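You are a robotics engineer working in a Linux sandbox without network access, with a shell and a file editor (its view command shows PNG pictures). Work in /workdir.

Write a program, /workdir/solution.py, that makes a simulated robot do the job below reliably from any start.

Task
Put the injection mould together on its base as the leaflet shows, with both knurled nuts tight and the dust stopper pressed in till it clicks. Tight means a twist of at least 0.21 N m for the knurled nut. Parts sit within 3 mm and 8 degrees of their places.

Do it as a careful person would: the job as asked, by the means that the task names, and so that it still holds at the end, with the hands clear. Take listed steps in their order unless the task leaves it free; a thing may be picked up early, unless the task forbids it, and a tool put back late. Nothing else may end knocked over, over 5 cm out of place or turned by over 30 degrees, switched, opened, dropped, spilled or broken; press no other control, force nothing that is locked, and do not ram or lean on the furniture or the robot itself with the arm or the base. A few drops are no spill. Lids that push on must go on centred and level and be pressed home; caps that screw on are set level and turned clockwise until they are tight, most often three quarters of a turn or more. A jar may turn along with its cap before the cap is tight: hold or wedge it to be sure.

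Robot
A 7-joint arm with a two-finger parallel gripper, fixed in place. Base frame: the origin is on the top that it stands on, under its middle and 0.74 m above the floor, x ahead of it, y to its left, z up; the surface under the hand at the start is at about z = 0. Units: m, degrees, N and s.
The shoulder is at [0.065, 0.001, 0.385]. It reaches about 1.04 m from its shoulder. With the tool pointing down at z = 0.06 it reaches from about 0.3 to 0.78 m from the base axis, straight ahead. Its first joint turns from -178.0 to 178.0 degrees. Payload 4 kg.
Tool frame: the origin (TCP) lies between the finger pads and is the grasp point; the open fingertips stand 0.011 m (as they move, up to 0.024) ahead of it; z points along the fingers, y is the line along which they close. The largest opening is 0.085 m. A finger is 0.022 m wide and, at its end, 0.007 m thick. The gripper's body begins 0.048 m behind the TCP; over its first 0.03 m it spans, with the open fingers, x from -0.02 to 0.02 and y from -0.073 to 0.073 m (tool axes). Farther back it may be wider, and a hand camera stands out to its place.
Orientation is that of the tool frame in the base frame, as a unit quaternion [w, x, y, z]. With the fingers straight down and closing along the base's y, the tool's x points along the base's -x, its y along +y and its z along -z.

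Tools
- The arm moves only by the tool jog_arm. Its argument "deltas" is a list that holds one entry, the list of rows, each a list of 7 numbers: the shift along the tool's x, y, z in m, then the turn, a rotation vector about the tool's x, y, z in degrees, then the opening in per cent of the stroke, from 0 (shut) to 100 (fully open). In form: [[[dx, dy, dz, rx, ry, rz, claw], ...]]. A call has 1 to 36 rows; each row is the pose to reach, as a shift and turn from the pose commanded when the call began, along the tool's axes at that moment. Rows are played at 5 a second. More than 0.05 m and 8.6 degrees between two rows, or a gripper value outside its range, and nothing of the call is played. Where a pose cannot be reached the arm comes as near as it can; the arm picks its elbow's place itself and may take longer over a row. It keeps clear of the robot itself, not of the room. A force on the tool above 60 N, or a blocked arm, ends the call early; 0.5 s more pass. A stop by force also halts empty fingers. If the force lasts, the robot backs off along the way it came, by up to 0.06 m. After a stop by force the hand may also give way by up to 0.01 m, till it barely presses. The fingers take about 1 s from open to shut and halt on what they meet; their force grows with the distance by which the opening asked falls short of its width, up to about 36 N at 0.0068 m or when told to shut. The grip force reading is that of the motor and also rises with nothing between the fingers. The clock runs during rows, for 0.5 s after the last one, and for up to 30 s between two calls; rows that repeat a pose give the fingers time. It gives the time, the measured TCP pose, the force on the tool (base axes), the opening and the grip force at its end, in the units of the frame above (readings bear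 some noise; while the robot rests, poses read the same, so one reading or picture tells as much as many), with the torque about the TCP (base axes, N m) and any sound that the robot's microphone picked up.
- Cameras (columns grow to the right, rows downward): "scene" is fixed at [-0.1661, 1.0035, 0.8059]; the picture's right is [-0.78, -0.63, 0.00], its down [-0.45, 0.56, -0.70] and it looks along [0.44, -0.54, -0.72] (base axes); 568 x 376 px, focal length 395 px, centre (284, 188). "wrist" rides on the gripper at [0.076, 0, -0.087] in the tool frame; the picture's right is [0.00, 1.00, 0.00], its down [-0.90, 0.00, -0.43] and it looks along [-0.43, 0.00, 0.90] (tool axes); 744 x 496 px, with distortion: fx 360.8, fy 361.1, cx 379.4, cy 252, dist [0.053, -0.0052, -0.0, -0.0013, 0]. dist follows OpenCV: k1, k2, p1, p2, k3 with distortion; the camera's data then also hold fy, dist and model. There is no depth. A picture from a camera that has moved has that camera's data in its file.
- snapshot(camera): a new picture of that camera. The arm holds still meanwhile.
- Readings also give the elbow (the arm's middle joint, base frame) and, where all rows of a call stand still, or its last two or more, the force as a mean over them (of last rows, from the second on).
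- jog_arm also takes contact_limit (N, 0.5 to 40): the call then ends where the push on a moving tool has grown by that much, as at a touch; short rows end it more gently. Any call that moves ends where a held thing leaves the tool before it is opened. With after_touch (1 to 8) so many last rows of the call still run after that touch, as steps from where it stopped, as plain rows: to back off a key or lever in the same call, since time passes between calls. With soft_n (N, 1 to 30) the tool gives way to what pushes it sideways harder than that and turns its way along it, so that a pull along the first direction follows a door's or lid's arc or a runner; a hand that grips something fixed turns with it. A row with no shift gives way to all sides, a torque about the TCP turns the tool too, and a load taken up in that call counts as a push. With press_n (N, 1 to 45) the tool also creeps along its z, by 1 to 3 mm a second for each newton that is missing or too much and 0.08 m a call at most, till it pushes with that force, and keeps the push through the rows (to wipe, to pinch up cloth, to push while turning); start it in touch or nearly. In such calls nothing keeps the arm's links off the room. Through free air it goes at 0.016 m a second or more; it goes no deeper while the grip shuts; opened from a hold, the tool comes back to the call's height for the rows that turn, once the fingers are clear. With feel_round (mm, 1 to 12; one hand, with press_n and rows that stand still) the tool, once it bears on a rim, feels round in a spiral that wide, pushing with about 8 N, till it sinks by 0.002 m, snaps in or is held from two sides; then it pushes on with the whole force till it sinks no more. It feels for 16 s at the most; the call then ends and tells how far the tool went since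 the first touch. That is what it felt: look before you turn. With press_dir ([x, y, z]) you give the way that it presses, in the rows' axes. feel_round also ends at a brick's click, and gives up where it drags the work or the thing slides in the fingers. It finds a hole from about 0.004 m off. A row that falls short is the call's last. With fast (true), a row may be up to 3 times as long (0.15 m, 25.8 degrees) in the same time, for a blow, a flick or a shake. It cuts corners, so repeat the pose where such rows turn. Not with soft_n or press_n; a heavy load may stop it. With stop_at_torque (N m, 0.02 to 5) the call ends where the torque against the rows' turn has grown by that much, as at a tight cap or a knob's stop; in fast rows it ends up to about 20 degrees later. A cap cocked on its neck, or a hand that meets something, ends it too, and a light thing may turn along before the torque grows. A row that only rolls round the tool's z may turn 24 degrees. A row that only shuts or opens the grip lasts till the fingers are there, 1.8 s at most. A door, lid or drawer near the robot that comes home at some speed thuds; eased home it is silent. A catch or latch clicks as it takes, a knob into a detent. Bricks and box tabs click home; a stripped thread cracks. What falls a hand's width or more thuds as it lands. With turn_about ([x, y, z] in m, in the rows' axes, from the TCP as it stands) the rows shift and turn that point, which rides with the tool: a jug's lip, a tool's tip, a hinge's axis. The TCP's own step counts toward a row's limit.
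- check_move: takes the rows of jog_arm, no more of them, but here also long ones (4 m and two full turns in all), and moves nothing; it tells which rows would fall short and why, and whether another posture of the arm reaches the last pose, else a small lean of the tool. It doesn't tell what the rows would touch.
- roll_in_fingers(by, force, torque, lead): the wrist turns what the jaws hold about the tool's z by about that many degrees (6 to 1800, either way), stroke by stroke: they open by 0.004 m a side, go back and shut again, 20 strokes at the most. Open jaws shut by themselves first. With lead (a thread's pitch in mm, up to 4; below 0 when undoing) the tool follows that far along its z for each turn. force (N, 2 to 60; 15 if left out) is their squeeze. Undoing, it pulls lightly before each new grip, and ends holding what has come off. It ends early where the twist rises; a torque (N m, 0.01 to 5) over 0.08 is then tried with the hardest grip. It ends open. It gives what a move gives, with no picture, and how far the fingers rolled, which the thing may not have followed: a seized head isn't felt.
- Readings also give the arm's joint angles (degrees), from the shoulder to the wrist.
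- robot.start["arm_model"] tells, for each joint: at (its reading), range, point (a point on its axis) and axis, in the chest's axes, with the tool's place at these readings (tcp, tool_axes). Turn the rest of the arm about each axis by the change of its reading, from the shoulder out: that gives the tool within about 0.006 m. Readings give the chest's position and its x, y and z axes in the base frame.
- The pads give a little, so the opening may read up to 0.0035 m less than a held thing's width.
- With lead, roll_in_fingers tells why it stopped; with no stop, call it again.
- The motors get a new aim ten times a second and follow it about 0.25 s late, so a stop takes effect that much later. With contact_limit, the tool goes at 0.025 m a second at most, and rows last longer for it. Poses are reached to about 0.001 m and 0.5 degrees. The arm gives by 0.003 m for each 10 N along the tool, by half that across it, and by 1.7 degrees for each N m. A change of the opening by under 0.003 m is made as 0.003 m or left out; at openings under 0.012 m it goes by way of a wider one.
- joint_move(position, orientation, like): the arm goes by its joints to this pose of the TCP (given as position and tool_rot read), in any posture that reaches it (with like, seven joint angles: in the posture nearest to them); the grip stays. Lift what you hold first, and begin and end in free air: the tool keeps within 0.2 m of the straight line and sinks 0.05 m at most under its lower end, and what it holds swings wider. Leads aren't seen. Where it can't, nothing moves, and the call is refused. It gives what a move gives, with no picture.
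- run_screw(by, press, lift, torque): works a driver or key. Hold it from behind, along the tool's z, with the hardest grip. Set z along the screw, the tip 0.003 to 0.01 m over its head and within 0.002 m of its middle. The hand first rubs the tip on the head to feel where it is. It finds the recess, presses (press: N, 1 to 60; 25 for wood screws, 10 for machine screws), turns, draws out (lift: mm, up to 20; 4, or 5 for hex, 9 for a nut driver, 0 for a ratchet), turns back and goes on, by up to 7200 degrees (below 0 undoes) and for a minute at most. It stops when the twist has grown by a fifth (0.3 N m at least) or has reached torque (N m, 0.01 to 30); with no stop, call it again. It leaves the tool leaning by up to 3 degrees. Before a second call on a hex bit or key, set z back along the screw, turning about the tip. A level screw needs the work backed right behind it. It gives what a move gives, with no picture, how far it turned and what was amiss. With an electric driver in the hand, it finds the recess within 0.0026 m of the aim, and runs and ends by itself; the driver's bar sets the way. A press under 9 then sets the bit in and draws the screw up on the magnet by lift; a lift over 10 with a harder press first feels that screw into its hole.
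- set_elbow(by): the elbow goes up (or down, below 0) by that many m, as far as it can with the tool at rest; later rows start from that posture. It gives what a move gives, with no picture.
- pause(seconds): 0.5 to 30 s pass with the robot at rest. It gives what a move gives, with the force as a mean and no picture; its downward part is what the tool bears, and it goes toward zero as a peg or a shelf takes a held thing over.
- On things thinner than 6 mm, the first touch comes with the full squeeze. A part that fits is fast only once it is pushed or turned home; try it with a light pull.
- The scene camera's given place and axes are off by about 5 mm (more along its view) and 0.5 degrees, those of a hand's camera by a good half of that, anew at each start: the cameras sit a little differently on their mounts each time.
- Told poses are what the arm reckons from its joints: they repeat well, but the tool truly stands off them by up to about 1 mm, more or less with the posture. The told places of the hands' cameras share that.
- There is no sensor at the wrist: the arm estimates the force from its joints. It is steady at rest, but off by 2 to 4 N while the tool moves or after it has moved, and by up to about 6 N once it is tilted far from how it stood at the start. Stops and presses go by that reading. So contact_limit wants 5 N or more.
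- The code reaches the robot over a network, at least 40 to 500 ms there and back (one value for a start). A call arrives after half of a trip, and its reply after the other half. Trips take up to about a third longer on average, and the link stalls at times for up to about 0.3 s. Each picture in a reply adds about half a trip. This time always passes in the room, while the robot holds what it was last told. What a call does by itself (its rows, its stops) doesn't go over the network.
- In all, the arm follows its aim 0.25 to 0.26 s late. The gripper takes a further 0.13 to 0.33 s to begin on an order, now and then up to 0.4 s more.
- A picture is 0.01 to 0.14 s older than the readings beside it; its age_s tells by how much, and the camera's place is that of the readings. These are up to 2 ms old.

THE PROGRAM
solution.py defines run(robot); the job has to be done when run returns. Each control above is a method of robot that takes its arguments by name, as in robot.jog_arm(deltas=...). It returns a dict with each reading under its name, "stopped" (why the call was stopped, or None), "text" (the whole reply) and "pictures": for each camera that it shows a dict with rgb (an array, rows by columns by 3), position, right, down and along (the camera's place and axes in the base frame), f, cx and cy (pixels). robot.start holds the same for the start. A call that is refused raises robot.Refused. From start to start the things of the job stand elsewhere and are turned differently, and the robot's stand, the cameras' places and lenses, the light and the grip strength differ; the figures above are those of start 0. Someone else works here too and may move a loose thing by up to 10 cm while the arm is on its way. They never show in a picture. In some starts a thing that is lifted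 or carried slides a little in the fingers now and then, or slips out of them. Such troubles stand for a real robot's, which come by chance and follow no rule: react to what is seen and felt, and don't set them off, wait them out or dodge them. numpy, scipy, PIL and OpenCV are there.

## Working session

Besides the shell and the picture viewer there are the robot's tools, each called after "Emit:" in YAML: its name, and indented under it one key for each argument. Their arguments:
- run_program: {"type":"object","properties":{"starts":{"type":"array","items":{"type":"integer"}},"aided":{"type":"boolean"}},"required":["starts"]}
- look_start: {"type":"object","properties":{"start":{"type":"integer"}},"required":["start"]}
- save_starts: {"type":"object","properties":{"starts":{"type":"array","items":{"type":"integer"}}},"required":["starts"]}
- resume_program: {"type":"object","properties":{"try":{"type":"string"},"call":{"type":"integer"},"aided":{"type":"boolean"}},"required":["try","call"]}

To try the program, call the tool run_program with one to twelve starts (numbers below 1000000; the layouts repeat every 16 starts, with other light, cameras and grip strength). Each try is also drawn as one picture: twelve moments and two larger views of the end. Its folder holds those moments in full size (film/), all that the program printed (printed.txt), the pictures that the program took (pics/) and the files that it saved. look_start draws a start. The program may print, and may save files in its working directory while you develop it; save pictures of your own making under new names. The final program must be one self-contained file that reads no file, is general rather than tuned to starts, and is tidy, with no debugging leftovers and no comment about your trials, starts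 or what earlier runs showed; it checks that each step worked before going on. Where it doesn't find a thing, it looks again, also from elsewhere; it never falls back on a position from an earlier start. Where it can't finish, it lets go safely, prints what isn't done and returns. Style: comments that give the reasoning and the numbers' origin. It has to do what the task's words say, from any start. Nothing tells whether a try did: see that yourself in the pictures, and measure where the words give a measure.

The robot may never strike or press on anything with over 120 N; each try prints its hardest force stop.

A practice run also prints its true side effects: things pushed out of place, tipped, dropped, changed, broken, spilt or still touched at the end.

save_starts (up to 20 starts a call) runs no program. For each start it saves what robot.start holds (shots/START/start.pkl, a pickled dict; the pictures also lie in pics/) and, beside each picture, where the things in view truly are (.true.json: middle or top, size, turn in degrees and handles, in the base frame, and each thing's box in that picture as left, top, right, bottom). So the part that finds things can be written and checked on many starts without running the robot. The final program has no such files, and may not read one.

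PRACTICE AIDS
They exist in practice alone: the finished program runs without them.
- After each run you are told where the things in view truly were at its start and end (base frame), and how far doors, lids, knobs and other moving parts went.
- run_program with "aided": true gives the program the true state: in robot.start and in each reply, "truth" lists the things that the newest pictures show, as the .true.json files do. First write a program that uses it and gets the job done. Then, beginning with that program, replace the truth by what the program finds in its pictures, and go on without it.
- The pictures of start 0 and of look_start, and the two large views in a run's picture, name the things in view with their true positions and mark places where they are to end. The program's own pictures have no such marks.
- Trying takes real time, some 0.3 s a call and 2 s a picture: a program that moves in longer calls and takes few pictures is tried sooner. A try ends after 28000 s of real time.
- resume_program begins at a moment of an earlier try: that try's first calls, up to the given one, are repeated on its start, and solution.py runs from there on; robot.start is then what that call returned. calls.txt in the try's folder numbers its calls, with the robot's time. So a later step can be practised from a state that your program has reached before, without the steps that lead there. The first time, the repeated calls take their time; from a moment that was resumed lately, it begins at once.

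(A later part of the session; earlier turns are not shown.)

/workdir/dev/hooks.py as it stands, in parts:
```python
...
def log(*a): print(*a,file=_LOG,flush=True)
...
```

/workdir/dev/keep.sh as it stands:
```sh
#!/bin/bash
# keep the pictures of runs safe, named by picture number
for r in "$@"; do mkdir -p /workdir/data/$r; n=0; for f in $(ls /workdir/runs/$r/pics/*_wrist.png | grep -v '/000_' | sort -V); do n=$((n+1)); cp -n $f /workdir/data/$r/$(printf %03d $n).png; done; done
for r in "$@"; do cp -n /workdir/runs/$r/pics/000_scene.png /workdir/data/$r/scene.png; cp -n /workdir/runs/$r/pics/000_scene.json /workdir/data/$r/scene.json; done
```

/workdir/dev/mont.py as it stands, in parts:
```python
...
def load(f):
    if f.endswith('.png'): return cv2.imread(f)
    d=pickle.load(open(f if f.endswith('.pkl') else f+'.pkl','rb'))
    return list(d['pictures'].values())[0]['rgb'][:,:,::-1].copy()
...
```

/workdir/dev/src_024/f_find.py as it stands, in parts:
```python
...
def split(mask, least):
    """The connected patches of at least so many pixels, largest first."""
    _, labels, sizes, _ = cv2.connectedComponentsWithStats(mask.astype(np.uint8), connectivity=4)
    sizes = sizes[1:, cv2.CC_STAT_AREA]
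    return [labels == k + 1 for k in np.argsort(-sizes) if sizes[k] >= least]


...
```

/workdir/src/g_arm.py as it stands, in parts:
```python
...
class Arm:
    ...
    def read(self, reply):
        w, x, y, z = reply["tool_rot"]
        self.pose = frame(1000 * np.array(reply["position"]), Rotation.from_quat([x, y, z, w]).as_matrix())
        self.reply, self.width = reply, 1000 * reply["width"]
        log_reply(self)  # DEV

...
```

Emit:
run_program:
  starts: [50,53,55,57,58,59,60,61,62,63,70,65]

```text
start 50: the program ran to its end; ended at 1825 s after 636 calls; force stops 0; side effects: none; picture: runs/027_start50/film.png
truly, at the start (base frame, m): ejector plate middle [0.849, 0.207, 0.006], turned 91.0 degrees; retainer plate middle [0.464, 0.301, 0.005], turned 127.0 degrees; core plate middle [0.541, 0.388, 0.01], turned 154.0 degrees; cavity plate middle [0.684, 0.209, 0.009], turned -133.0 degrees; ejector pin middle [0.408, -0.052, 0.048], turned -128.0 degrees; ejector pin middle [0.383, -0.083, 0.048], turned -128.0 degrees; ejector pin middle [0.358, -0.114, 0.048], turned -128.0 degrees; ejector pin middle [0.333, -0.146, 0.048], turned -128.0 degrees; spacer block middle [0.674, 0.416, 0.026], turned 137.0 degrees; return spring middle [0.59, 0.13, 0.015], turned -173.0 degrees; core insert middle [0.246, -0.024, 0.01], turned -44.0 degrees; spacer block middle [0.582, 0.022, 0.026], turned -109.0 degrees; return spring middle [0.54, -0.115, 0.015], turned 92.0 degrees; core insert middle [0.312, 0.017, 0.01], turned -62.0 degrees; sprue bush middle [0.48, -0.178, 0.017], turned 58.0 degrees; locating ring middle [0.405, -0.324, 0.006], turned -18.0 degrees
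truly, at the end (base frame, m): ejector plate middle [0.466, 0.134, 0.026], turned -135.0 degrees; retainer plate middle [0.466, 0.134, 0.037], turned -135.0 degrees; core plate middle [0.465, 0.134, 0.082], turned -135.0 degrees; cavity plate middle [0.466, 0.134, 0.101], turned -135.0 degrees; spacer block middle [0.516, 0.183, 0.046], turned 45.0 degrees; spacer block middle [0.417, 0.084, 0.046], turned -135.0 degrees; sprue bush middle [0.467, 0.134, 0.109], turned 107.0 degrees; locating ring middle [0.466, 0.133, 0.116], turned 38.0 degrees; knurled nut middle [0.516, 0.183, 0.118], turned -108.0 degrees; knurled nut middle [0.417, 0.084, 0.118], turned -36.0 degrees; dust stopper middle [0.467, 0.134, 0.129], turned -123.0 degrees; pin block middle [0.34, -0.138, 0.012], turned -128.0 degrees; leaflet middle [0.745, -0.122, 0.133], turned -134.0 degrees
The mould is together, both nuts are tight and the stopper has clicked in.

start 53: the program ran to its end; ended at 1548 s after 572 calls; force stops 0; side effects: none; picture: runs/027_start53/film.png
truly, at the start (base frame, m): ejector plate middle [0.466, 0.188, 0.006], turned 114.0 degrees; retainer plate middle [0.594, 0.011, 0.005], turned -54.0 degrees; core plate middle [0.302, -0.088, 0.01], turned -5.0 degrees; cavity plate middle [0.423, 0.016, 0.009], turned -19.0 degrees; ejector pin middle [0.689, -0.106, 0.048], turned -45.0 degrees; ejector pin middle [0.717, -0.134, 0.048], turned -45.0 degrees; ejector pin middle [0.745, -0.162, 0.048], turned -45.0 degrees; ejector pin middle [0.774, -0.191, 0.048], turned -45.0 degrees; spacer block middle [0.338, 0.291, 0.026], turned -25.0 degrees; return spring middle [0.496, -0.418, 0.015], turned -170.0 degrees; core insert middle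 [0.864, -0.326, 0.01], turned -126.0 degrees; return spring middle [0.681, -0.379, 0.015], turned -30.0 degrees; core insert middle [0.768, -0.351, 0.01], turned -76.0 degrees; sprue bush middle [0.653, -0.165, 0.017], turned -17.0 degrees; locating ring middle [0.549, -0.319, 0.006], turned 126.0 degrees; knurled nut middle [0.834, -0.417, 0.008], turned -92.0 degrees
truly, at the end (base frame, m): ejector plate middle [0.503, -0.17, 0.026], turned -45.0 degrees; retainer plate middle [0.503, -0.17, 0.037], turned -45.0 degrees; core plate middle [0.503, -0.17, 0.082], turned -45.0 degrees; cavity plate middle [0.503, -0.171, 0.101], turned -45.0 degrees; spacer block middle [0.552, -0.22, 0.046], turned -45.0 degrees; sprue bush middle [0.504, -0.171, 0.109], turned -20.0 degrees; locating ring middle [0.504, -0.17, 0.116], turned 126.0 degrees; knurled nut middle [0.453, -0.121, 0.118], turned -77.0 degrees; knurled nut middle [0.552, -0.22, 0.118], turned 169.0 degrees; dust stopper middle [0.504, -0.171, 0.129], turned -95.0 degrees; pin block middle [0.766, -0.184, 0.012], turned -45.0 degrees; leaflet middle [0.774, 0.108, 0.133], turned -45.0 degrees
The mould is together, both nuts are tight and the stopper has clicked in.

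start 55: the program ran to its end; ended at 1908 s after 625 calls; force stops 0; side effects: none; picture: runs/027_start55/film.png
truly, at the start (base frame, m): ejector plate middle [0.238, 0.339, 0.006], turned -66.0 degrees; retainer plate middle [0.428, 0.367, 0.005], turned -86.0 degrees; core plate middle [0.392, 0.026, 0.01], turned 155.0 degrees; cavity plate middle [0.238, 0.176, 0.009], turned -27.0 degrees; ejector pin middle [0.591, 0.306, 0.048], turned -3.0 degrees; ejector pin middle [0.631, 0.304, 0.048], turned -3.0 degrees; ejector pin middle [0.671, 0.302, 0.048], turned -3.0 degrees; ejector pin middle [0.711, 0.3, 0.048], turned -3.0 degrees; spacer block middle [0.136, 0.313, 0.026], turned 47.0 degrees; return spring middle [0.573, 0.412, 0.015], turned 112.0 degrees; core insert middle [0.883, 0.326, 0.01], turned -25.0 degrees; spacer block middle [0.021, 0.261, 0.026], turned 126.0 degrees; return spring middle [0.446, 0.265, 0.015], turned 142.0 degrees; core insert middle [0.529, 0.035, 0.01], turned 109.0 degrees; sprue bush middle [0.637, 0.413, 0.017], turned 67.0 degrees; locating ring middle [0.932, 0.139, 0.006], turned -8.0 degrees
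truly, at the end (base frame, m): ejector plate middle [0.476, 0.185, 0.026], turned -180.0 degrees; retainer plate middle [0.476, 0.185, 0.037], turned -180.0 degrees; core plate middle [0.476, 0.185, 0.082], turned 180.0 degrees; cavity plate middle [0.476, 0.185, 0.101], turned 0.0 degrees; spacer block middle [0.406, 0.185, 0.046], turned 0.0 degrees; spacer block middle [0.546, 0.185, 0.046], turned 0.0 degrees; sprue bush middle [0.476, 0.186, 0.109], turned 67.0 degrees; locating ring middle [0.477, 0.185, 0.116], turned -23.0 degrees; knurled nut middle [0.406, 0.185, 0.118], turned 15.0 degrees; knurled nut middle [0.546, 0.185, 0.118], turned 100.0 degrees; dust stopper middle [0.476, 0.186, 0.129], turned -99.0 degrees; pin block middle [0.701, 0.301, 0.012], turned -3.0 degrees; leaflet middle [0.476, 0.569, 0.133], turned 0.0 degrees
Trying again: the ejector slipped from the fingers.
Trying again: the retainer is no longer there.
The mould is together, both nuts are tight and the stopper has clicked in.

start 57: the program ran to its end; ended at 1479 s after 578 calls; force stops 0; side effects: none; picture: runs/027_start57/film.png
truly, at the start (base frame, m): ejector plate middle [0.057, 0.524, 0.006], turned -141.0 degrees; retainer plate middle [0.325, 0.377, 0.005], turned 16.0 degrees; core plate middle [0.234, 0.055, 0.01], turned -75.0 degrees; cavity plate middle [0.16, 0.293, 0.009], turned -30.0 degrees; ejector pin middle [0.484, 0.382, 0.048], turned 0.0 degrees; ejector pin middle [0.524, 0.382, 0.048], turned 0.0 degrees; ejector pin middle [0.564, 0.382, 0.048], turned 0.0 degrees; ejector pin middle [0.604, 0.382, 0.048], turned 0.0 degrees; spacer block middle [0.065, 0.405, 0.026], turned -77.0 degrees; return spring middle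 [0.7, 0.217, 0.015], turned -100.0 degrees; core insert middle [0.625, 0.29, 0.01], turned 93.0 degrees; spacer block middle [0.157, 0.395, 0.026], turned -90.0 degrees; return spring middle [0.753, 0.356, 0.015], turned 85.0 degrees; core insert middle [0.501, 0.145, 0.01], turned -102.0 degrees; sprue bush middle [0.533, 0.45, 0.017], turned 53.0 degrees; locating ring middle [0.526, 0.058, 0.006], turned 26.0 degrees
truly, at the end (base frame, m): ejector plate middle [0.376, 0.235, 0.026], turned 0.0 degrees; retainer plate middle [0.376, 0.235, 0.037], turned 0.0 degrees; core plate middle [0.376, 0.235, 0.082], turned 180.0 degrees; cavity plate middle [0.376, 0.235, 0.101], turned -180.0 degrees; spacer block middle [0.446, 0.235, 0.046], turned 180.0 degrees; spacer block middle [0.306, 0.235, 0.046], turned -180.0 degrees; sprue bush middle [0.376, 0.235, 0.109], turned 36.0 degrees; locating ring middle [0.377, 0.235, 0.116], turned 55.0 degrees; knurled nut middle [0.306, 0.235, 0.118], turned -151.0 degrees; knurled nut middle [0.446, 0.235, 0.118], turned 83.0 degrees; dust stopper middle [0.376, 0.235, 0.129], turned 120.0 degrees; pin block middle [0.594, 0.382, 0.012], turned 0.0 degrees; leaflet middle [0.359, 0.596, 0.133], turned 1.0 degrees
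The mould is together, both nuts are tight and the stopper has clicked in.

start 58: the program ran to its end; ended at 1692 s after 649 calls; force stops 0; side effects: none; picture: runs/027_start58/film.png
truly, at the start (base frame, m): ejector plate middle [0.157, 0.368, 0.006], turned 24.0 degrees; retainer plate middle [0.334, 0.337, 0.005], turned -126.0 degrees; core plate middle [0.165, 0.093, 0.01], turned 88.0 degrees; cavity plate middle [0.174, 0.237, 0.009], turned -2.0 degrees; ejector pin middle [0.468, 0.304, 0.048], turned 2.0 degrees; ejector pin middle [0.508, 0.305, 0.048], turned 2.0 degrees; ejector pin middle [0.548, 0.306, 0.048], turned 2.0 degrees; ejector pin middle [0.588, 0.307, 0.048], turned 2.0 degrees; spacer block middle [0.316, 0.045, 0.026], turned -17.0 degrees; return spring middle [0.713, 0.365, 0.015], turned -126.0 degrees; core insert middle [0.455, 0.043, 0.01], turned 89.0 degrees; spacer block middle [0.024, 0.264, 0.026], turned -36.0 degrees; return spring middle [0.434, 0.09, 0.015], turned -66.0 degrees; core insert middle [0.63, 0.149, 0.01], turned 62.0 degrees; sprue bush middle [0.833, 0.338, 0.017], turned -177.0 degrees; locating ring middle [0.765, 0.106, 0.006], turned -60.0 degrees
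truly, at the end (base frame, m): ejector plate middle [0.426, 0.185, 0.026], turned 0.0 degrees; retainer plate middle [0.426, 0.185, 0.037], turned -180.0 degrees; core plate middle [0.426, 0.185, 0.082], turned 0.0 degrees; cavity plate middle [0.426, 0.185, 0.101], turned 0.0 degrees; spacer block middle [0.356, 0.185, 0.046], turned 0.0 degrees; spacer block middle [0.496, 0.185, 0.046], turned 180.0 degrees; sprue bush middle [0.426, 0.185, 0.109], turned -172.0 degrees; locating ring middle [0.426, 0.185, 0.116], turned -75.0 degrees; knurled nut middle [0.356, 0.185, 0.118], turned -42.0 degrees; knurled nut middle [0.496, 0.185, 0.118], turned -31.0 degrees; dust stopper middle [0.426, 0.185, 0.129], turned -134.0 degrees; pin block middle [0.578, 0.307, 0.012], turned 2.0 degrees; leaflet middle [0.366, 0.546, 0.133], turned 3.0 degrees
The mould is together, both nuts are tight and the stopper has clicked in.

start 59: the program ran to its end; ended at 1451 s after 562 calls; force stops 0; side effects: none; picture: runs/027_start59/film.png
truly, at the start (base frame, m): ejector plate middle [0.22, 0.335, 0.006], turned 45.0 degrees; retainer plate middle [0.472, 0.242, 0.005], turned -8.0 degrees; core plate middle [0.347, -0.095, 0.01], turned 122.0 degrees; cavity plate middle [0.273, 0.188, 0.009], turned -12.0 degrees; ejector pin middle [0.626, 0.219, 0.048], turned -7.0 degrees; ejector pin middle [0.666, 0.214, 0.048], turned -7.0 degrees; ejector pin middle [0.705, 0.21, 0.048], turned -7.0 degrees; ejector pin middle [0.745, 0.205, 0.048], turned -7.0 degrees; spacer block middle [0.415, 0.378, 0.026], turned -60.0 degrees; return spring middle [0.387, 0.299, 0.015], turned 20.0 degrees; core insert middle [0.337, 0.289, 0.01], turned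 77.0 degrees; spacer block middle [0.085, 0.29, 0.026], turned -159.0 degrees; return spring middle [0.76, 0.095, 0.015], turned 78.0 degrees; core insert middle [0.692, 0.298, 0.01], turned 12.0 degrees; sprue bush middle [0.575, 0.068, 0.012], turned 8.0 degrees; locating ring middle [0.857, 0.122, 0.006], turned 168.0 degrees
truly, at the end (base frame, m): ejector plate middle [0.476, 0.135, 0.026], turned 0.0 degrees; retainer plate middle [0.476, 0.135, 0.037], turned 0.0 degrees; core plate middle [0.476, 0.134, 0.082], turned 180.0 degrees; cavity plate middle [0.476, 0.135, 0.101], turned 0.0 degrees; spacer block middle [0.406, 0.135, 0.046], turned -180.0 degrees; spacer block middle [0.546, 0.135, 0.046], turned 180.0 degrees; sprue bush middle [0.477, 0.135, 0.109], turned 69.0 degrees; locating ring middle [0.477, 0.135, 0.116], turned 124.0 degrees; knurled nut middle [0.406, 0.135, 0.118], turned -65.0 degrees; knurled nut middle [0.546, 0.135, 0.118], turned -124.0 degrees; dust stopper middle [0.477, 0.135, 0.129], turned -138.0 degrees; pin block middle [0.735, 0.206, 0.012], turned -7.0 degrees; leaflet middle [0.476, 0.519, 0.133], turned 0.0 degrees
The mould is together, both nuts are tight and the stopper has clicked in.

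start 60: the program ran to its end; ended at 36 s after 26 calls; force stops 0; side effects: none; picture: runs/027_start60/film.png
truly, at the start (base frame, m): ejector plate middle [0.617, 0.338, 0.006], turned -163.0 degrees; retainer plate middle [0.498, -0.063, 0.005], turned -118.0 degrees; core plate middle [0.31, 0.184, 0.01], turned -116.0 degrees; cavity plate middle [0.504, 0.111, 0.009], turned -147.0 degrees; ejector pin middle [0.385, -0.177, 0.048], turned -134.0 degrees; ejector pin middle [0.358, -0.206, 0.048], turned -134.0 degrees; ejector pin middle [0.33, -0.235, 0.048], turned -134.0 degrees; ejector pin middle [0.302, -0.263, 0.048], turned -134.0 degrees; spacer block middle [0.765, 0.233, 0.026], turned -1.0 degrees; return spring middle [0.331, -0.144, 0.015], turned 109.0 degrees; core insert middle [0.176, -0.369, 0.01], turned -135.0 degrees; spacer block middle [0.67, 0.142, 0.026], turned -60.0 degrees; return spring middle [0.076, -0.375, 0.015], turned -179.0 degrees; core insert middle [0.248, -0.15, 0.01], turned -5.0 degrees; sprue bush middle [0.391, -0.086, 0.017], turned 123.0 degrees; locating ring middle [0.088, -0.286, 0.006], turned -127.0 degrees
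truly, at the end (base frame, m): ejector plate middle [0.617, 0.338, 0.006], turned -163.0 degrees; retainer plate middle [0.498, -0.063, 0.005], turned -118.0 degrees; core plate middle [0.31, 0.184, 0.01], turned -116.0 degrees; cavity plate middle [0.504, 0.111, 0.009], turned -147.0 degrees; ejector pin middle [0.385, -0.177, 0.048], turned -134.0 degrees; ejector pin middle [0.358, -0.206, 0.048], turned -134.0 degrees; ejector pin middle [0.33, -0.235, 0.048], turned -134.0 degrees; ejector pin middle [0.302, -0.263, 0.048], turned -134.0 degrees; spacer block middle [0.765, 0.233, 0.026], turned -1.0 degrees; core insert middle [0.176, -0.369, 0.01], turned -135.0 degrees; spacer block middle [0.67, 0.142, 0.026], turned -60.0 degrees; sprue bush middle [0.391, -0.086, 0.017], turned 123.0 degrees; knurled nut middle [0.396, -0.249, 0.008], turned 140.0 degrees
Stopped: the arm did not get there. Not done: spacer, spacer, ejector, pin, pin, pin, pin, retainer, spring, spring, core, insert, insert, cavity, nut, nut, bush, ring, stopper.

start 61: the program ran to its end; ended at 1975 s after 664 calls; force stops 0; side effects: none; picture: runs/027_start61/film.png
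truly, at the start (base frame, m): ejector plate middle [0.285, 0.348, 0.006], turned 145.0 degrees; retainer plate middle [0.353, 0.114, 0.005], turned -5.0 degrees; core plate middle [0.188, 0.206, 0.01], turned -175.0 degrees; cavity plate middle [-0.041, 0.404, 0.009], turned 160.0 degrees; ejector pin middle [0.466, 0.39, 0.048], turned 0.0 degrees; ejector pin middle [0.506, 0.39, 0.048], turned 0.0 degrees; ejector pin middle [0.546, 0.39, 0.048], turned 0.0 degrees; ejector pin middle [0.586, 0.39, 0.048], turned 0.0 degrees; spacer block middle [0.116, 0.302, 0.026], turned 3.0 degrees; return spring middle [0.631, 0.33, 0.015], turned 49.0 degrees; core insert middle [0.757, 0.411, 0.01], turned -69.0 degrees; spacer block middle [0.177, 0.42, 0.026], turned 144.0 degrees; return spring middle [0.611, 0.453, 0.015], turned 161.0 degrees; core insert middle [0.548, 0.289, 0.01], turned 68.0 degrees; sprue bush middle [0.379, 0.443, 0.017], turned 135.0 degrees; locating ring middle [0.56, 0.111, 0.006], turned -151.0 degrees
truly, at the end (base frame, m): ejector plate middle [0.376, 0.235, 0.026], turned 0.0 degrees; retainer plate middle [0.376, 0.235, 0.037], turned 0.0 degrees; core plate middle [0.376, 0.235, 0.082], turned 0.0 degrees; cavity plate middle [0.376, 0.235, 0.101], turned 0.0 degrees; spacer block middle [0.446, 0.235, 0.046], turned 0.0 degrees; spacer block middle [0.306, 0.235, 0.046], turned 0.0 degrees; sprue bush middle [0.376, 0.235, 0.109], turned 105.0 degrees; locating ring middle [0.376, 0.235, 0.116], turned -166.0 degrees; knurled nut middle [0.446, 0.235, 0.118], turned -59.0 degrees; knurled nut middle [0.306, 0.235, 0.118], turned 148.0 degrees; dust stopper middle [0.376, 0.235, 0.129], turned 33.0 degrees; pin block middle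 [0.576, 0.39, 0.012], turned 0.0 degrees; leaflet middle [0.467, 0.596, 0.133], turned -4.0 degrees
Trying again: the spring is no longer there.
The mould is together, both nuts are tight and the stopper has clicked in.

start 62: the program ran to its end; ended at 1768 s after 644 calls; force stops 0; side effects: none; picture: runs/027_start62/film.png
truly, at the start (base frame, m): ejector plate middle [0.132, 0.492, 0.006], turned 50.0 degrees; retainer plate middle [0.282, 0.421, 0.005], turned 41.0 degrees; core plate middle [0.227, 0.176, 0.01], turned 107.0 degrees; cavity plate middle [0.261, 0.317, 0.009], turned -1.0 degrees; ejector pin middle [0.617, 0.315, 0.048], turned 13.0 degrees; ejector pin middle [0.656, 0.324, 0.048], turned 13.0 degrees; ejector pin middle [0.695, 0.332, 0.048], turned 13.0 degrees; ejector pin middle [0.734, 0.341, 0.048], turned 13.0 degrees; spacer block middle [0.453, 0.089, 0.026], turned -89.0 degrees; return spring middle [0.651, 0.429, 0.015], turned -53.0 degrees; core insert middle [0.435, 0.375, 0.01], turned 104.0 degrees; spacer block middle [0.068, 0.264, 0.026], turned 84.0 degrees; return spring middle [0.701, 0.218, 0.015], turned 166.0 degrees; core insert middle [0.644, 0.021, 0.01], turned -10.0 degrees; sprue bush middle [0.716, 0.428, 0.017], turned 35.0 degrees; locating ring middle [0.925, 0.311, 0.006], turned 26.0 degrees
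truly, at the end (base frame, m): ejector plate middle [0.476, 0.235, 0.026], turned 0.0 degrees; retainer plate middle [0.476, 0.235, 0.037], turned 0.0 degrees; core plate middle [0.476, 0.235, 0.082], turned 0.0 degrees; cavity plate middle [0.476, 0.235, 0.101], turned 0.0 degrees; spacer block middle [0.406, 0.235, 0.046], turned -179.0 degrees; spacer block middle [0.546, 0.235, 0.046], turned 180.0 degrees; sprue bush middle [0.477, 0.235, 0.109], turned 35.0 degrees; locating ring middle [0.477, 0.236, 0.116], turned 14.0 degrees; knurled nut middle [0.546, 0.235, 0.118], turned 18.0 degrees; knurled nut middle [0.406, 0.235, 0.118], turned 125.0 degrees; dust stopper middle [0.477, 0.235, 0.129], turned 27.0 degrees; pin block middle [0.724, 0.339, 0.012], turned 13.0 degrees; leaflet middle [0.431, 0.618, 0.133], turned 0.0 degrees
Trying again: the spacer slipped from the fingers.
The mould is together, both nuts are tight and the stopper has clicked in.

start 63: the program ran to its end; ended at 1748 s after 592 calls; force stops 0; side effects: none; picture: runs/027_start63/film.png
truly, at the start (base frame, m): ejector plate middle [0.359, 0.032, 0.006], turned 137.0 degrees; retainer plate middle [0.452, 0.094, 0.005], turned -53.0 degrees; core plate middle [0.264, -0.088, 0.01], turned -138.0 degrees; cavity plate middle [0.237, 0.237, 0.009], turned -117.0 degrees; ejector pin middle [0.559, -0.101, 0.048], turned -45.0 degrees; ejector pin middle [0.588, -0.129, 0.048], turned -45.0 degrees; ejector pin middle [0.616, -0.158, 0.048], turned -45.0 degrees; ejector pin middle [0.644, -0.186, 0.048], turned -45.0 degrees; spacer block middle [0.324, 0.185, 0.026], turned 0.0 degrees; return spring middle [0.622, -0.29, 0.015], turned -165.0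 degrees; core insert middle [0.644, -0.347, 0.01], turned -175.0 degrees; spacer block middle [0.149, -0.179, 0.026], turned 177.0 degrees; return spring middle [0.299, -0.165, 0.015], turned -36.0 degrees; core insert middle [0.771, -0.181, 0.01], turned -176.0 degrees; sprue bush middle [0.424, -0.262, 0.011], turned 114.0 degrees; locating ring middle [0.799, -0.335, 0.006], turned -134.0 degrees
truly, at the end (base frame, m): ejector plate middle [0.432, -0.171, 0.026], turned 135.0 degrees; retainer plate middle [0.432, -0.171, 0.037], turned -45.0 degrees; core plate middle [0.432, -0.171, 0.082], turned 135.0 degrees; cavity plate middle [0.432, -0.171, 0.101], turned 135.0 degrees; spacer block middle [0.383, -0.121, 0.046], turned -45.0 degrees; spacer block middle [0.482, -0.22, 0.046], turned 135.0 degrees; sprue bush middle [0.433, -0.171, 0.109], turned -153.0 degrees; locating ring middle [0.432, -0.171, 0.116], turned -150.0 degrees; knurled nut middle [0.482, -0.22, 0.118], turned -104.0 degrees; knurled nut middle [0.383, -0.121, 0.118], turned -107.0 degrees; dust stopper middle [0.433, -0.171, 0.129], turned -22.0 degrees; pin block middle [0.637, -0.179, 0.012], turned -45.0 degrees; leaflet middle [0.649, 0.145, 0.133], turned -44.0 degrees
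Trying again: the insert slipped from the fingers.
Trying again: the nut slipped from the fingers.
The mould is together, both nuts are tight and the stopper has clicked in.

start 70: the program ran to its end; ended at 1766 s after 682 calls; force stops 0; side effects: none; picture: runs/027_start70/film.png
truly, at the start (base frame, m): ejector plate middle [0.301, 0.371, 0.006], turned -157.0 degrees; retainer plate middle [0.376, 0.275, 0.005], turned 127.0 degrees; core plate middle [0.197, 0.119, 0.01], turned -51.0 degrees; cavity plate middle [0.331, 0.149, 0.009], turned -27.0 degrees; ejector pin middle [0.468, 0.065, 0.048], turned -42.0 degrees; ejector pin middle [0.498, 0.038, 0.048], turned -42.0 degrees; ejector pin middle [0.528, 0.011, 0.048], turned -42.0 degrees; ejector pin middle [0.557, -0.015, 0.048], turned -42.0 degrees; spacer block middle [0.202, 0.286, 0.026], turned -148.0 degrees; return spring middle [0.344, -0.253, 0.015], turned 28.0 degrees; core insert middle [0.522, -0.096, 0.01], turned -91.0 degrees; spacer block middle [0.174, -0.08, 0.026], turned 165.0 degrees; return spring middle [0.364, -0.14, 0.015], turned -67.0 degrees; core insert middle [0.318, -0.197, 0.01], turned -148.0 degrees; sprue bush middle [0.469, -0.208, 0.017], turned 64.0 degrees; locating ring middle [0.598, 0.053, 0.006], turned -132.0 degrees
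truly, at the end (base frame, m): ejector plate middle [0.361, -0.029, 0.026], turned 135.0 degrees; retainer plate middle [0.361, -0.029, 0.037], turned -45.0 degrees; core plate middle [0.361, -0.03, 0.082], turned -45.0 degrees; cavity plate middle [0.361, -0.029, 0.101], turned -45.0 degrees; spacer block middle [0.312, 0.021, 0.046], turned 135.0 degrees; spacer block middle [0.411, -0.079, 0.046], turned 135.0 degrees; sprue bush middle [0.361, -0.029, 0.109], turned 93.0 degrees; locating ring middle [0.361, -0.029, 0.116], turned -133.0 degrees; knurled nut middle [0.312, 0.021, 0.118], turned -167.0 degrees; knurled nut middle [0.411, -0.078, 0.118], turned -147.0 degrees; dust stopper middle [0.361, -0.029, 0.129], turned -33.0 degrees; pin block middle [0.55, -0.008, 0.012], turned -42.0 degrees; leaflet middle [0.622, 0.246, 0.133], turned -45.0 degrees
Trying again: the insert slipped from the fingers.
Trying again: the insert slipped from the fingers.
Trying again: the stopper slipped from the fingers.
The mould is together, both nuts are tight and the stopper has clicked in.

start 65: the program ran to its end; ended at 1904 s after 645 calls; force stops 0; side effects: none; picture: runs/027_start65/film.png
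truly, at the start (base frame, m): ejector plate middle [0.257, 0.378, 0.006], turned -75.0 degrees; retainer plate middle [0.424, 0.373, 0.005], turned -18.0 degrees; core plate middle [0.38, 0.084, 0.01], turned 156.0 degrees; cavity plate middle [0.15, 0.472, 0.009], turned -88.0 degrees; ejector pin middle [0.593, 0.394, 0.048], turned 1.0 degrees; ejector pin middle [0.633, 0.394, 0.048], turned 1.0 degrees; ejector pin middle [0.673, 0.394, 0.048], turned 1.0 degrees; ejector pin middle [0.713, 0.395, 0.048], turned 1.0 degrees; spacer block middle [0.035, 0.431, 0.026], turned 43.0 degrees; return spring middle [0.578, 0.158, 0.015], turned 70.0 degrees; core insert middle [0.869, 0.114, 0.01], turned -28.0 degrees; return spring middle [0.51, 0.13, 0.015], turned -22.0 degrees; core insert middle [0.657, 0.154, 0.01], turned 91.0 degrees; sprue bush middle [0.64, 0.323, 0.017], turned 61.0 degrees; locating ring middle [0.628, 0.247, 0.006], turned -6.0 degrees; knurled nut middle [0.817, 0.232, 0.008], turned -63.0 degrees
truly, at the end (base frame, m): ejector plate middle [0.476, 0.235, 0.026], turned 180.0 degrees; retainer plate middle [0.476, 0.235, 0.037], turned 0.0 degrees; core plate middle [0.476, 0.234, 0.082], turned 180.0 degrees; cavity plate middle [0.476, 0.235, 0.101], turned 180.0 degrees; spacer block middle [0.406, 0.235, 0.046], turned 0.0 degrees; spacer block middle [0.546, 0.235, 0.046], turned 180.0 degrees; sprue bush middle [0.476, 0.235, 0.109], turned 69.0 degrees; locating ring middle [0.476, 0.234, 0.116], turned -38.0 degrees; knurled nut middle [0.546, 0.235, 0.118], turned -44.0 degrees; knurled nut middle [0.406, 0.235, 0.118], turned -74.0 degrees; dust stopper middle [0.476, 0.235, 0.129], turned -148.0 degrees; pin block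 middle [0.703, 0.396, 0.012], turned 0.0 degrees; leaflet middle [0.476, 0.619, 0.133], turned 0.0 degrees
Trying again: the bush is no longer there.
Trying again: the fingers missed the bush.
The mould is together, both nuts are tight and the stopper has clicked in.
```

```bash
cd /workdir && R=$(cd runs; ls -d 027_*); dev/keep.sh $R; grep -v miss runs/027_start60/log.txt | sed -E 's/ T \[[^]]*\]//' | uniq | tail -22 | cut -c1-250
```

```text
      . t 11.2 p [392.3 -29.1 309.7] F [0.8, 0.3, 3.4] w 85.1 g 0.1 q [114  -6 118 125   8  43  -5] 
      . picture 3
      . t 13.2 p [ 315.1 -214.1  310.3] F [0.6, 0.6, 2.1] w 85.1 g 0.1 q [ 93  -4 135 124   4  43   0] 
      . picture 4
      . t 15.3 p [ 147.1 -322.   310.9] F [1.0, 0.7, 3.2] w 85.1 g 0.0 q [ 68  -4 146 124   2  43   2] 
      . picture 5
      . t 17.8 p [ 335.1 -490.5  339.9] F [2.5, 0.8, 2.3] w 85.1 g 0.1 q [ 96 -20 154 109  25  19 -20] 
      . picture 6
      . t 20.2 p [ 532.9 -304.7  340.3] F [2.1, 1.8, 2.9] w 85.1 g 0.2 q [121 -20 150 109  30  20 -25] 
      . picture 7
      . t 22.6 p [620.6 -46.9 340.1] F [3.0, 1.3, 3.0] w 85.1 g 0.0 q [145 -21 144 109  36  21 -30] 
      . picture 8
      . t 25.2 p [577.4 221.3 339.7] F [2.4, 1.5, 3.3] w 85.1 g 0.0 q [166 -24 134 110  48  24 -41] 
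      . picture 9
      . t 27.7 p [433.3 420.4 340.8] F [2.7, 0.2, 1.4] w 85.1 g 0.0 q [175 -49  91 110  84  57 -65] out of reach, approached as far as the arm can: row 7 (row 7: joint 1 at its end (1 is at the shoulder); short by 0.026 m and 3.0 degrees)
      . t 28.8 p [433.7 420.2 341. ] F [3.1, -2.7, 0.5] w 85.1 g 0.1 q [175 -46  95 110  81  52 -64] out of reach, approached as far as the arm can: row 1
   untangle [175.2, -45.7, 94.7, 110.3, 81.3, 52.5, -64.2] None [385.    51.12 593.53  -0.     0.    17.78   0.  ]
      . t 29.7 p [433.7 420.3 340.9] F [3.1, -2.8, 0.6] w 85.1 g 0.0 q [175 -46  95 110  81  52 -64] out of reach, approached as far as the arm can: row 1
      . t 31.1 p [378.  356.4 349.8] F [0.4, -0.6, 0.8] w 85.1 g 0.1 q [163 -39  84 123  77  51 -70] 
      . t 33.2 p [378.  356.4 350. ] F [3.9, -1.3, 2.1] w 85.1 g 0.0 q [167 -16 110 123  49  23 -44] out of reach, approached as far as the arm can: row 1
      . t 34.7 p [407.3 420.9 341.7] F [0.5, 1.0, 2.4] w 85.1 g 0.0 q [175 -46  91 113  82  55 -66] out of reach, approached as far as the arm can: row 3 (row 3: joint 1 at its end (1 is at the shoulder); short by 0.018 m and 1.0 degrees)
      . t 35.8 p [406.9 420.9 342.6] F [2.0, 0.2, 0.8] w 85.1 g 0.1 q [175 -43  94 113  80  51 -65] out of reach, approached as far as the arm can: row 1
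```

```bash
cd /workdir && grep -v miss runs/027_start60/log.txt | sed -E 's/ T \[[^]]*\]//' | uniq | head -8 | cut -c1-200; cat > /tmp/t.py <<'E'
import re,glob,numpy as np
for f in sorted(glob.glob('/workdir/runs/02[3-7]*/log.txt')):
    Q=np.array([[int(x) for x in m.split()] for m in re.findall(r' q \[([^]]*)\]',open(f).read())])
    print(f.split('/')[-2],'start',Q[0],'q2min',Q[:,1].min(),'|q3|max',abs(Q[:,2]).max(),'n>80',(abs(Q[:,2])>80).sum(),'|q1|max',abs(Q[:,0]).max(), 'first',np.argmax(abs(Q[:,2])>80))
E
python /tmp/t.py; W=600 python dev/t.py $(cd runs; ls -d 027_* | grep -v start60)
```

```text
      . t 0.0 p [459.8 -11.2 370.9] F [0.0, 0.0, 0.0] w 85.1 g 0.1 q [125 -43  87  98  43  86 138] 
      . t 2.8 p [459.9 -11.  371. ] F [-0.7, 0.5, 3.0] w 85.1 g 0.0 q [137 -20 128  98  16  71 167] out of reach, approached as far as the arm can: row 1
      . t 7.0 p [200.3 302.4 310.2] F [2.6, -0.3, 3.7] w 85.1 g 0.0 q [175  -8 107 125  12  43 -10] 
      . picture 1
      . t 9.1 p [349.4 167.7 309.4] F [1.8, -0.5, 1.6] w 85.1 g 0.0 q [141  -8 108 125  12  43 -10] 
      . picture 2
      . t 11.2 p [392.3 -29.1 309.7] F [0.8, 0.3, 3.4] w 85.1 g 0.1 q [114  -6 118 125   8  43  -5] 
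      . picture 3
023_start18 start [-45  38 -88  96  38  84 132] q2min 4 |q3|max 88 n>80 1 |q1|max 73 first 0
023_start19 start [ 26  19 -17  96   6  65 136] q2min 4 |q3|max 61 n>80 0 |q1|max 78 first 0
023_start21 start [  27   29   49   87  -22   74 -155] q2min 4 |q3|max 59 n>80 0 |q1|max 75 first 0
023_start23 start [ 58  18  -4  89   1  73 118] q2min 4 |q3|max 54 n>80 0 |q1|max 111 first 0
023_start25 start [84 25 -6 93  3 62 90] q2min 4 |q3|max 58 n>80 0 |q1|max 92 first 0
023_start26 start [ 39  13  -7  98   2  69 133] q2min 4 |q3|max 77 n>80 0 |q1|max 113 first 0
024_start27 start [ 57  18  -4  91   1  71 119] q2min 4 |q3|max 55 n>80 0 |q1|max 90 first 0
024_start28 start [ -8  34 -47  81  25  76 140] q2min 4 |q3|max 69 n>80 0 |q1|max 81 first 0
024_start29 start [ 62  20  -4  93   1  68 114] q2min 4 |q3|max 52 n>80 0 |q1|max 100 first 0
024_start30 start [  27   26   54   84  -21   80 -153] q2min 4 |q3|max 54 n>80 0 |q1|max 92 first 0
024_start31 start [  28   28   52   84  -22   79 -155] q2min 4 |q3|max 60 n>80 0 |q1|max 59 first 0
024_start42 start [ 63  19  -6  90   2  71 111] q2min 4 |q3|max 57 n>80 0 |q1|max 109 first 0
025_start28 start [ -8  34 -47  81  25  76 140] q2min 1 |q3|max 103 n>80 6 |q1|max 89 first 360
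025_start29 start [ 62  20  -4  93   1  68 114] q2min 4 |q3|max 55 n>80 0 |q1|max 98 first 0
025_start31 start [  28   28   52   84  -22   79 -155] q2min 4 |q3|max 60 n>80 0 |q1|max 62 first 0
026_start48 start [-10  28 -50  82  21  80 140] q2min 4 |q3|max 54 n>80 0 |q1|max 115 first 0
026_start49 start [ 19  30 -23  82  12  70 137] q2min 4 |q3|max 67 n>80 0 |q1|max 108 first 0
026_start51 start [ 25  22 -18  82   7  78 137] q2min 4 |q3|max 62 n>80 0 |q1|max 58 first 0
026_start52 start [-29  38 -55  84  32  75 151] q2min 4 |q3|max 60 n>80 0 |q1|max 96 first 0
026_start54 start [  26   30   49   80  -23   79 -157] q2min 4 |q3|max 59 n>80 0 |q1|max 72 first 0
026_start56 start [ -9  32 -46  74  22  83 145] q2min 4 |q3|max 61 n>80 0 |q1|max 72 first 0
027_start50 start [ 47  17  -5  93   2  70 128] q2min 4 |q3|max 62 n>80 0 |q1|max 81 first 0
027_start53 start [  -8   32   29   89  -16   64 -140] q2min 4 |q3|max 59 n>80 0 |q1|max 71 first 0
027_start55 start [  22   36   53   89  -30   70 -144] q2min 4 |q3|max 59 n>80 0 |q1|max 112 first 0
027_start57 start [ -8  15 -45  97  11  73 140] q2min 4 |q3|max 59 n>80 0 |q1|max 87 first 0
027_start58 start [ 37  28  -9  81   4  71 134] q2min 4 |q3|max 59 n>80 0 |q1|max 109 first 0
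027_start59 start [  14   28   47   79  -20   82 -148] q2min 4 |q3|max 66 n>80 0 |q1|max 71 first 0
027_start60 start [125 -43  87  98  43  86 138] q2min -49 |q3|max 154 n>80 20 |q1|max 175 first 0
027_start61 start [  49   40   93  100  -41   84 -130] q2min 4 |q3|max 93 n>80 1 |q1|max 110 first 0
027_start62 start [76 22 -7 91  3 67 96] q2min 4 |q3|max 52 n>80 0 |q1|max 96 first 0
027_start63 start [ -11   28   29   82  -14   74 -139] q2min 4 |q3|max 61 n>80 0 |q1|max 71 first 0
027_start65 start [-14  34 -51  92  28  68 136] q2min 4 |q3|max 60 n>80 0 |q1|max 114 first 0
027_start70 start [-45  29 -68  98  27  73 151] q2min 4 |q3|max 68 n>80 0 |q1|max 80 first 0
# 027_start50 base merit 0.62 
   eject <nudged 7.03 4.83 1.62> <search ejector 849. 206. 6. pictures to 31> L.89 w55 t15 D-0.2 S.85/.62 z-0.0
   inser <gone insert 311 17 9.8 tilt 0 m 0.27> L.68 w35 t22 D9.1 F(-1.2,-1.5,-0.6) S.68/.71 z0.3
   stopp L.69 w20 t37 <let lie 480 -0.2 35> <search stopper 482. -0. 14. pictures to 143> L.76 w20 t45 <set down 0.8 stopper 509 0.2 10 tilt 90 m 0.74> L.78 w19 t36 D3.8 F(-1.2,-4.0,1.9) h.83(2.5,1.3,8) S.72/.8 z1.6 <pressed True -1.0 -8.5, -3.3, 44> S.65/.8 z0.2
# 027_start53 base merit 0.60 
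   nut L.74 w29 t30 <set down -0.1 nut 505 -444 7.9 tilt 0 m 0.76> L.68 w29 D7.8 <started 7.2 7.2> S.73/.0 z7.0 R4.2 R2.9 R2.9T R2.8T S.72/.0 z0.1
# 027_start55 base merit 0.55 
   eject L.89 w55 <!! trouble the ejector slipped from the fingers 238 338 72 245> <search ejector 238. 339. 56. pictures to 31> L.85 w55 D0.4 S.87/.75 z0.1
   retai <!! trouble the retainer is no longer there 427 366 92 607> <search retainer 427. 366. 5. pictures to 68> L.84 w55 D0.5 S.83/.66 z-0.1
   inser L.61 w26 t38 h.68(-1.6,2.2,2) <set down -2.0 insert 681 110 8.0 tilt 0 m 0.68> L.66 w34 D11 F(0.1,0.4,-0.2) S.79/.72 z1.6
# 027_start57 base merit 0.59 
   pin <hole pin 484 381 48 tilt 0 m 0.59> L.64 w6.0 D0.9 S.67/.85 z1.1
   sprin L.71 w15 t15 D0.6 S.0/.04 z0.7 <search spring 420. 235. 57. pictures to 79> <hole spring 420 234 57 tilt 0 m 0.83>
# 027_start58 base merit 0.62 
   space L.77 w25 t15 <set down 0.6 spacer -2.4 354 26 tilt 0 m 0.81> L.85 w56 D0.4 S.59/.94 z0.2
   core <nudged -18 0.75 6.69> <search core 165. 92. 10. pictures to 85> L.87 w56 t23 D0.6 S.84/.94 z0.1
   inser L.7 w20 D8.5 F(0.6,-1.4,-1.1) S.11/.71 z0.2 <search insert 407. 183. 91. pictures to 102> <hole insert 407 184 92 tilt 0 m 0.81>
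   inser L.68 w34 h.7(3.2,-2.7,3) D22 F(3.4,-1.5,12) F(2.4,0.9,2.6) S.79/.71 z1.6
   cavit L.9 w56 POOR.13 h.13 POOR.27 h.9(4.0,-0.7,22) <set down 0.6 cavity 419 0.2 9.7 tilt 0 m 0.90> L.9 w56 D0.4 S.89/.98 z0.6
   stopp L.69 w19 t15 D1.4 S.45/.8 z1.7 <search stopper 427. 185. 130. pictures to 156> <hole stopper 426 185 130 tilt 0 m 0.71> <pressed True -1.6 -10, -4.1, 45> S.72/.8 z0.3
# 027_start59 base merit 0.61 
# 027_start61 base merit 0.61 
   sprin <!! trouble the spring is no longer there 609 451 113 547> <search spring 610. 453. 15. pictures to 75> <stray spring 548 471 6.6 tilt 87 m 0.60 False> L.39 w14 t4 POOR.21 h.57(-1.2,9.6,-0) <set down -5.6 spring 224 451 2.3 tilt 90 m 0.55> <search spring 224. 451. 8. pictures to 82> <stray spring 223 454 8.0 tilt 92 m 0.51 True> L.59 w14 t36 <set down 0.6 spring 224 450 15 tilt 1 m 0.80> L.7 w16 t1 D0.0 S.8/.5 z0.1
   core L.82 w55 t7 POOR.1 h.1 POOR.25 h.83(-6.4,-1.6,-24) <let lie 449 0.9 60> <search core 448. 1. 48. pictures to 100> L.76 w55 D0.3 S.71/.97 z0.3
   stopp L.69 w19 t23 D1.0 S.49/.8 z1.7 <pressed True -1.2 -4.2, -6.3, 43> S.74/.8 z0.1
# 027_start62 base merit 0.58 
   space L.74 w56 <!! trouble the spacer slipped from the fingers 545 237 208. 152> <search spacer 545. 237. 174. pictures to 26> L.82 w56 t37 <untangle 75, 31, 19, 84, -68, 15, 101 None 593 63 276 -4. 60 59 46> POOR.05 h.93(-6.1,-3.8,-3) <set down 0.1 spacer 542 405 26 tilt 0 m 0.93> L.88 w56 D-1.4 S.66/.94 z-0.9
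   sprin L.66 w14 t8 D-0.3 S.0/.19 z0.0 <search spring 520. 236. 57. pictures to 89> <hole spring 521 235 58 tilt 0 m 0.82>
   nut L.68 w29 t37 h.66(3.0,-2.4,-1) <let lie 651 216. 29> <search nut 650. 214. 14. pictures to 130> L.67 w29 D7.1 <started 6.8 6.8> S.68/.0 z6.8 R2.9 R0.2 R-1.3T R-1.3 S.73/.64 z-0.3
# 027_start63 base merit 0.56 
   inser L.64 w34 <!! trouble the insert slipped from the fingers 637 -342 175 712> <search insert 637. -342. 148. pictures to 88> L.64 w34 D0.1 S.76/.71 z1.1
   nut L.65 w28 <!! trouble the nut slipped from the fingers 435 -35 47 951> <search nut 435. -36. 28. pictures to 113> L.61 w28 D7.7 <started 7.3 7.3> S.7/.0 z7.2 R4.2 R2.6 R1.3T R1.2T S.68/.0 z0.1
# 027_start65 base merit 0.62 
   inser L.64 w20 D9.7 F(-1.2,-0.4,-1.1) h.8(2.1,-3.5,1) S.08/.72 z3.3 <search insert 455. 236. 94. pictures to 93> <hole insert 455 234 92 tilt 0 m 0.81>
   nut L.7 w29 t15 POOR.34 h.72(-1.5,3.5,2) D7.5 <started 7.1 7.1> S.8/.0 z7.3 R4.5 R2.1 R1.1T R1.0T S.7/.0 z0.0
   bush <!! trouble the bush is no longer there 639 323 115 1370> <search bush 640. 324. 17. pictures to 126> L.59 w7.9 t9 <!! trouble the fingers missed the bush 591 341 109 1471> <search bush 593. 344. 13. pictures to 131> <stray bush 591 356 13 tilt 95 m 0.58 False> L.63 w24 t2 POOR.2 h.2 POOR.2 h.2 <set down 0.6 bush 639 155 13 tilt 90 m 0.20> <search bush 639. 155. 13. pictures to 138> <stray bush 644 153 12 tilt 91 m 0.57 False> L.74 w24 t53 D0.8 S.79/.81 z0.0
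# 027_start70 base merit 0.62 
   space L.74 w56 t7 POOR.16 h.83(0.4,3.8,-0) POOR.16 h.71(0.4,5.2,-1) D0.4 S.66/.93 z0.1
   core <nudged -10 -8.09 -0.43> <search core 196. 120. 10. pictures to 81> <gone cavity 330 149 9.3 tilt 0 m 0.14> L.82 w56 t23 D0.8 S.77/.97 z0.7
   inser L.62 w20 D-0.1 S.04/.71 z-0.1 <search insert 375. -44. 92. pictures to 97> <hole insert 374 -42 91 tilt 0 m 0.78>
   inser L.7 w34 <!! trouble the insert slipped from the fingers 317 -196. 56 790> <search insert 317. -196. 29. pictures to 102> L.68 w35 <!! trouble the insert slipped from the fingers 328 -169. 149. 843> <search insert 329. -169. 122. pictures to 108> L.7 w35 D10 F(-0.2,-0.4,-0.1) S.67/.71 z0.5
   nut L.68 w29 POOR.17 h.73(0.8,3.5,-0) D7.3 <started 6.9 6.9> S.68/.0 z7.3 R3.4 R0.4 R-1.0T R-1.2T S.69/.0 z0.4
   stopp L.8 w20 <!! trouble the stopper slipped from the fingers 649 -198 54 1581> <search stopper 650. -198. 30. pictures to 153> <stray stopper 656 -207 9.5 tilt 92 m 0.52 True> L.71 w19 t1 <set down 0.4 stopper 652 -215 10 tilt 90 m 0.76> L.68 w19 t38 D2.0 S.7/.8 z1.4 <pressed True -1.0 -7.1, -1.1, 46> S.75/.8 z0.5
```

Emit:
save_starts:
  starts: [1000,1001,1002,1003,1004,1005,1006,1007,1008,1009,1010,1011,1012,1013,1014,1015,1016,1017,1018,1019]

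```text
shots/1000: start.pkl, pics/000_scene.true.json, pics/000_wrist.true.json
shots/1001: start.pkl, pics/000_scene.true.json, pics/000_wrist.true.json
shots/1002: start.pkl, pics/000_scene.true.json, pics/000_wrist.true.json
shots/1003: start.pkl, pics/000_scene.true.json, pics/000_wrist.true.json
shots/1004: start.pkl, pics/000_scene.true.json, pics/000_wrist.true.json
shots/1005: start.pkl, pics/000_scene.true.json, pics/000_wrist.true.json
shots/1006: start.pkl, pics/000_scene.true.json, pics/000_wrist.true.json
shots/1007: start.pkl, pics/000_scene.true.json, pics/000_wrist.true.json
shots/1008: start.pkl, pics/000_scene.true.json, pics/000_wrist.true.json
shots/1009: start.pkl, pics/000_scene.true.json, pics/000_wrist.true.json
shots/1010: start.pkl, pics/000_scene.true.json, pics/000_wrist.true.json
shots/1011: start.pkl, pics/000_scene.true.json, pics/000_wrist.true.json
shots/1012: start.pkl, pics/000_scene.true.json, pics/000_wrist.true.json
shots/1013: start.pkl, pics/000_scene.true.json, pics/000_wrist.true.json
shots/1014: start.pkl, pics/000_scene.true.json, pics/000_wrist.true.json
shots/1015: start.pkl, pics/000_scene.true.json, pics/000_wrist.true.json
shots/1016: start.pkl, pics/000_scene.true.json, pics/000_wrist.true.json
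shots/1017: start.pkl, pics/000_scene.true.json, pics/000_wrist.true.json
shots/1018: start.pkl, pics/000_scene.true.json, pics/000_wrist.true.json
shots/1019: start.pkl, pics/000_scene.true.json, pics/000_wrist.true.json
```

Emit:
save_starts:
  starts: [1020,1021,1022,1023,1024,1025,1026,1027,1028,1029,1030,1031,1032,1033,1034,1035,1036,1037,1038,1039]

```text
shots/1020: start.pkl, pics/000_scene.true.json, pics/000_wrist.true.json
shots/1021: start.pkl, pics/000_scene.true.json, pics/000_wrist.true.json
shots/1022: start.pkl, pics/000_scene.true.json, pics/000_wrist.true.json
shots/1023: start.pkl, pics/000_scene.true.json, pics/000_wrist.true.json
shots/1024: start.pkl, pics/000_scene.true.json, pics/000_wrist.true.json
shots/1025: start.pkl, pics/000_scene.true.json, pics/000_wrist.true.json
shots/1026: start.pkl, pics/000_scene.true.json, pics/000_wrist.true.json
shots/1027: start.pkl, pics/000_scene.true.json, pics/000_wrist.true.json
shots/1028: start.pkl, pics/000_scene.true.json, pics/000_wrist.true.json
shots/1029: start.pkl, pics/000_scene.true.json, pics/000_wrist.true.json
shots/1030: start.pkl, pics/000_scene.true.json, pics/000_wrist.true.json
shots/1031: start.pkl, pics/000_scene.true.json, pics/000_wrist.true.json
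shots/1032: start.pkl, pics/000_scene.true.json, pics/000_wrist.true.json
shots/1033: start.pkl, pics/000_scene.true.json, pics/000_wrist.true.json
shots/1034: start.pkl, pics/000_scene.true.json, pics/000_wrist.true.json
shots/1035: start.pkl, pics/000_scene.true.json, pics/000_wrist.true.json
shots/1036: start.pkl, pics/000_scene.true.json, pics/000_wrist.true.json
shots/1037: start.pkl, pics/000_scene.true.json, pics/000_wrist.true.json
shots/1038: start.pkl, pics/000_scene.true.json, pics/000_wrist.true.json
shots/1039: start.pkl, pics/000_scene.true.json, pics/000_wrist.true.json
```

```bash
cd /workdir; cat > dev/post.py <<'E'
import pickle,glob,numpy as np
n=0
for f in sorted(glob.glob('/workdir/shots/*/start.pkl'),key=lambda f:int(f.split('/')[-2])):
    s=pickle.load(open(f,'rb')); q=np.round(s['joint angles']).astype(int); n+=1
    if q[1]<8 or abs(q[2])>70 or abs(q[4])>45 or q[5]<40 or s['position'][2]<.28 or abs(s['tool_rot'][2])<.99: print(f.split('/')[-2],q,np.round(s['position'],2),s['tool_rot'],s['elbow'])
print(n)
E
python dev/post.py
```

```text
3 [-33  32 -78  90  32  83 133] [0.45 0.1  0.4 ] [0.002, 0.0, 1.0, 0.0] [0.239, -0.1301, 0.7429]
18 [-45  38 -88  96  38  84 132] [0.44 0.05 0.38] [0.0, 0.0, 1.0, 0.0] [0.2341, -0.1871, 0.7189]
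22 [-33  33 -78  90  32  83 133] [0.45 0.1  0.4 ] [0.0, 0.002, 1.0, 0.001] [0.239, -0.1312, 0.7421]
1003 [  53   40   95  101  -40   85 -132] [ 0.45 -0.01  0.36] [0.001, 0.0, 1.0, 0.0] [0.2362, 0.2141, 0.7021]
1013 [-35  32 -77  90  31  83 136] [0.45 0.09 0.4 ] [0.0, 0.0, 1.0, 0.0] [0.2312, -0.1339, 0.7461]
76
```

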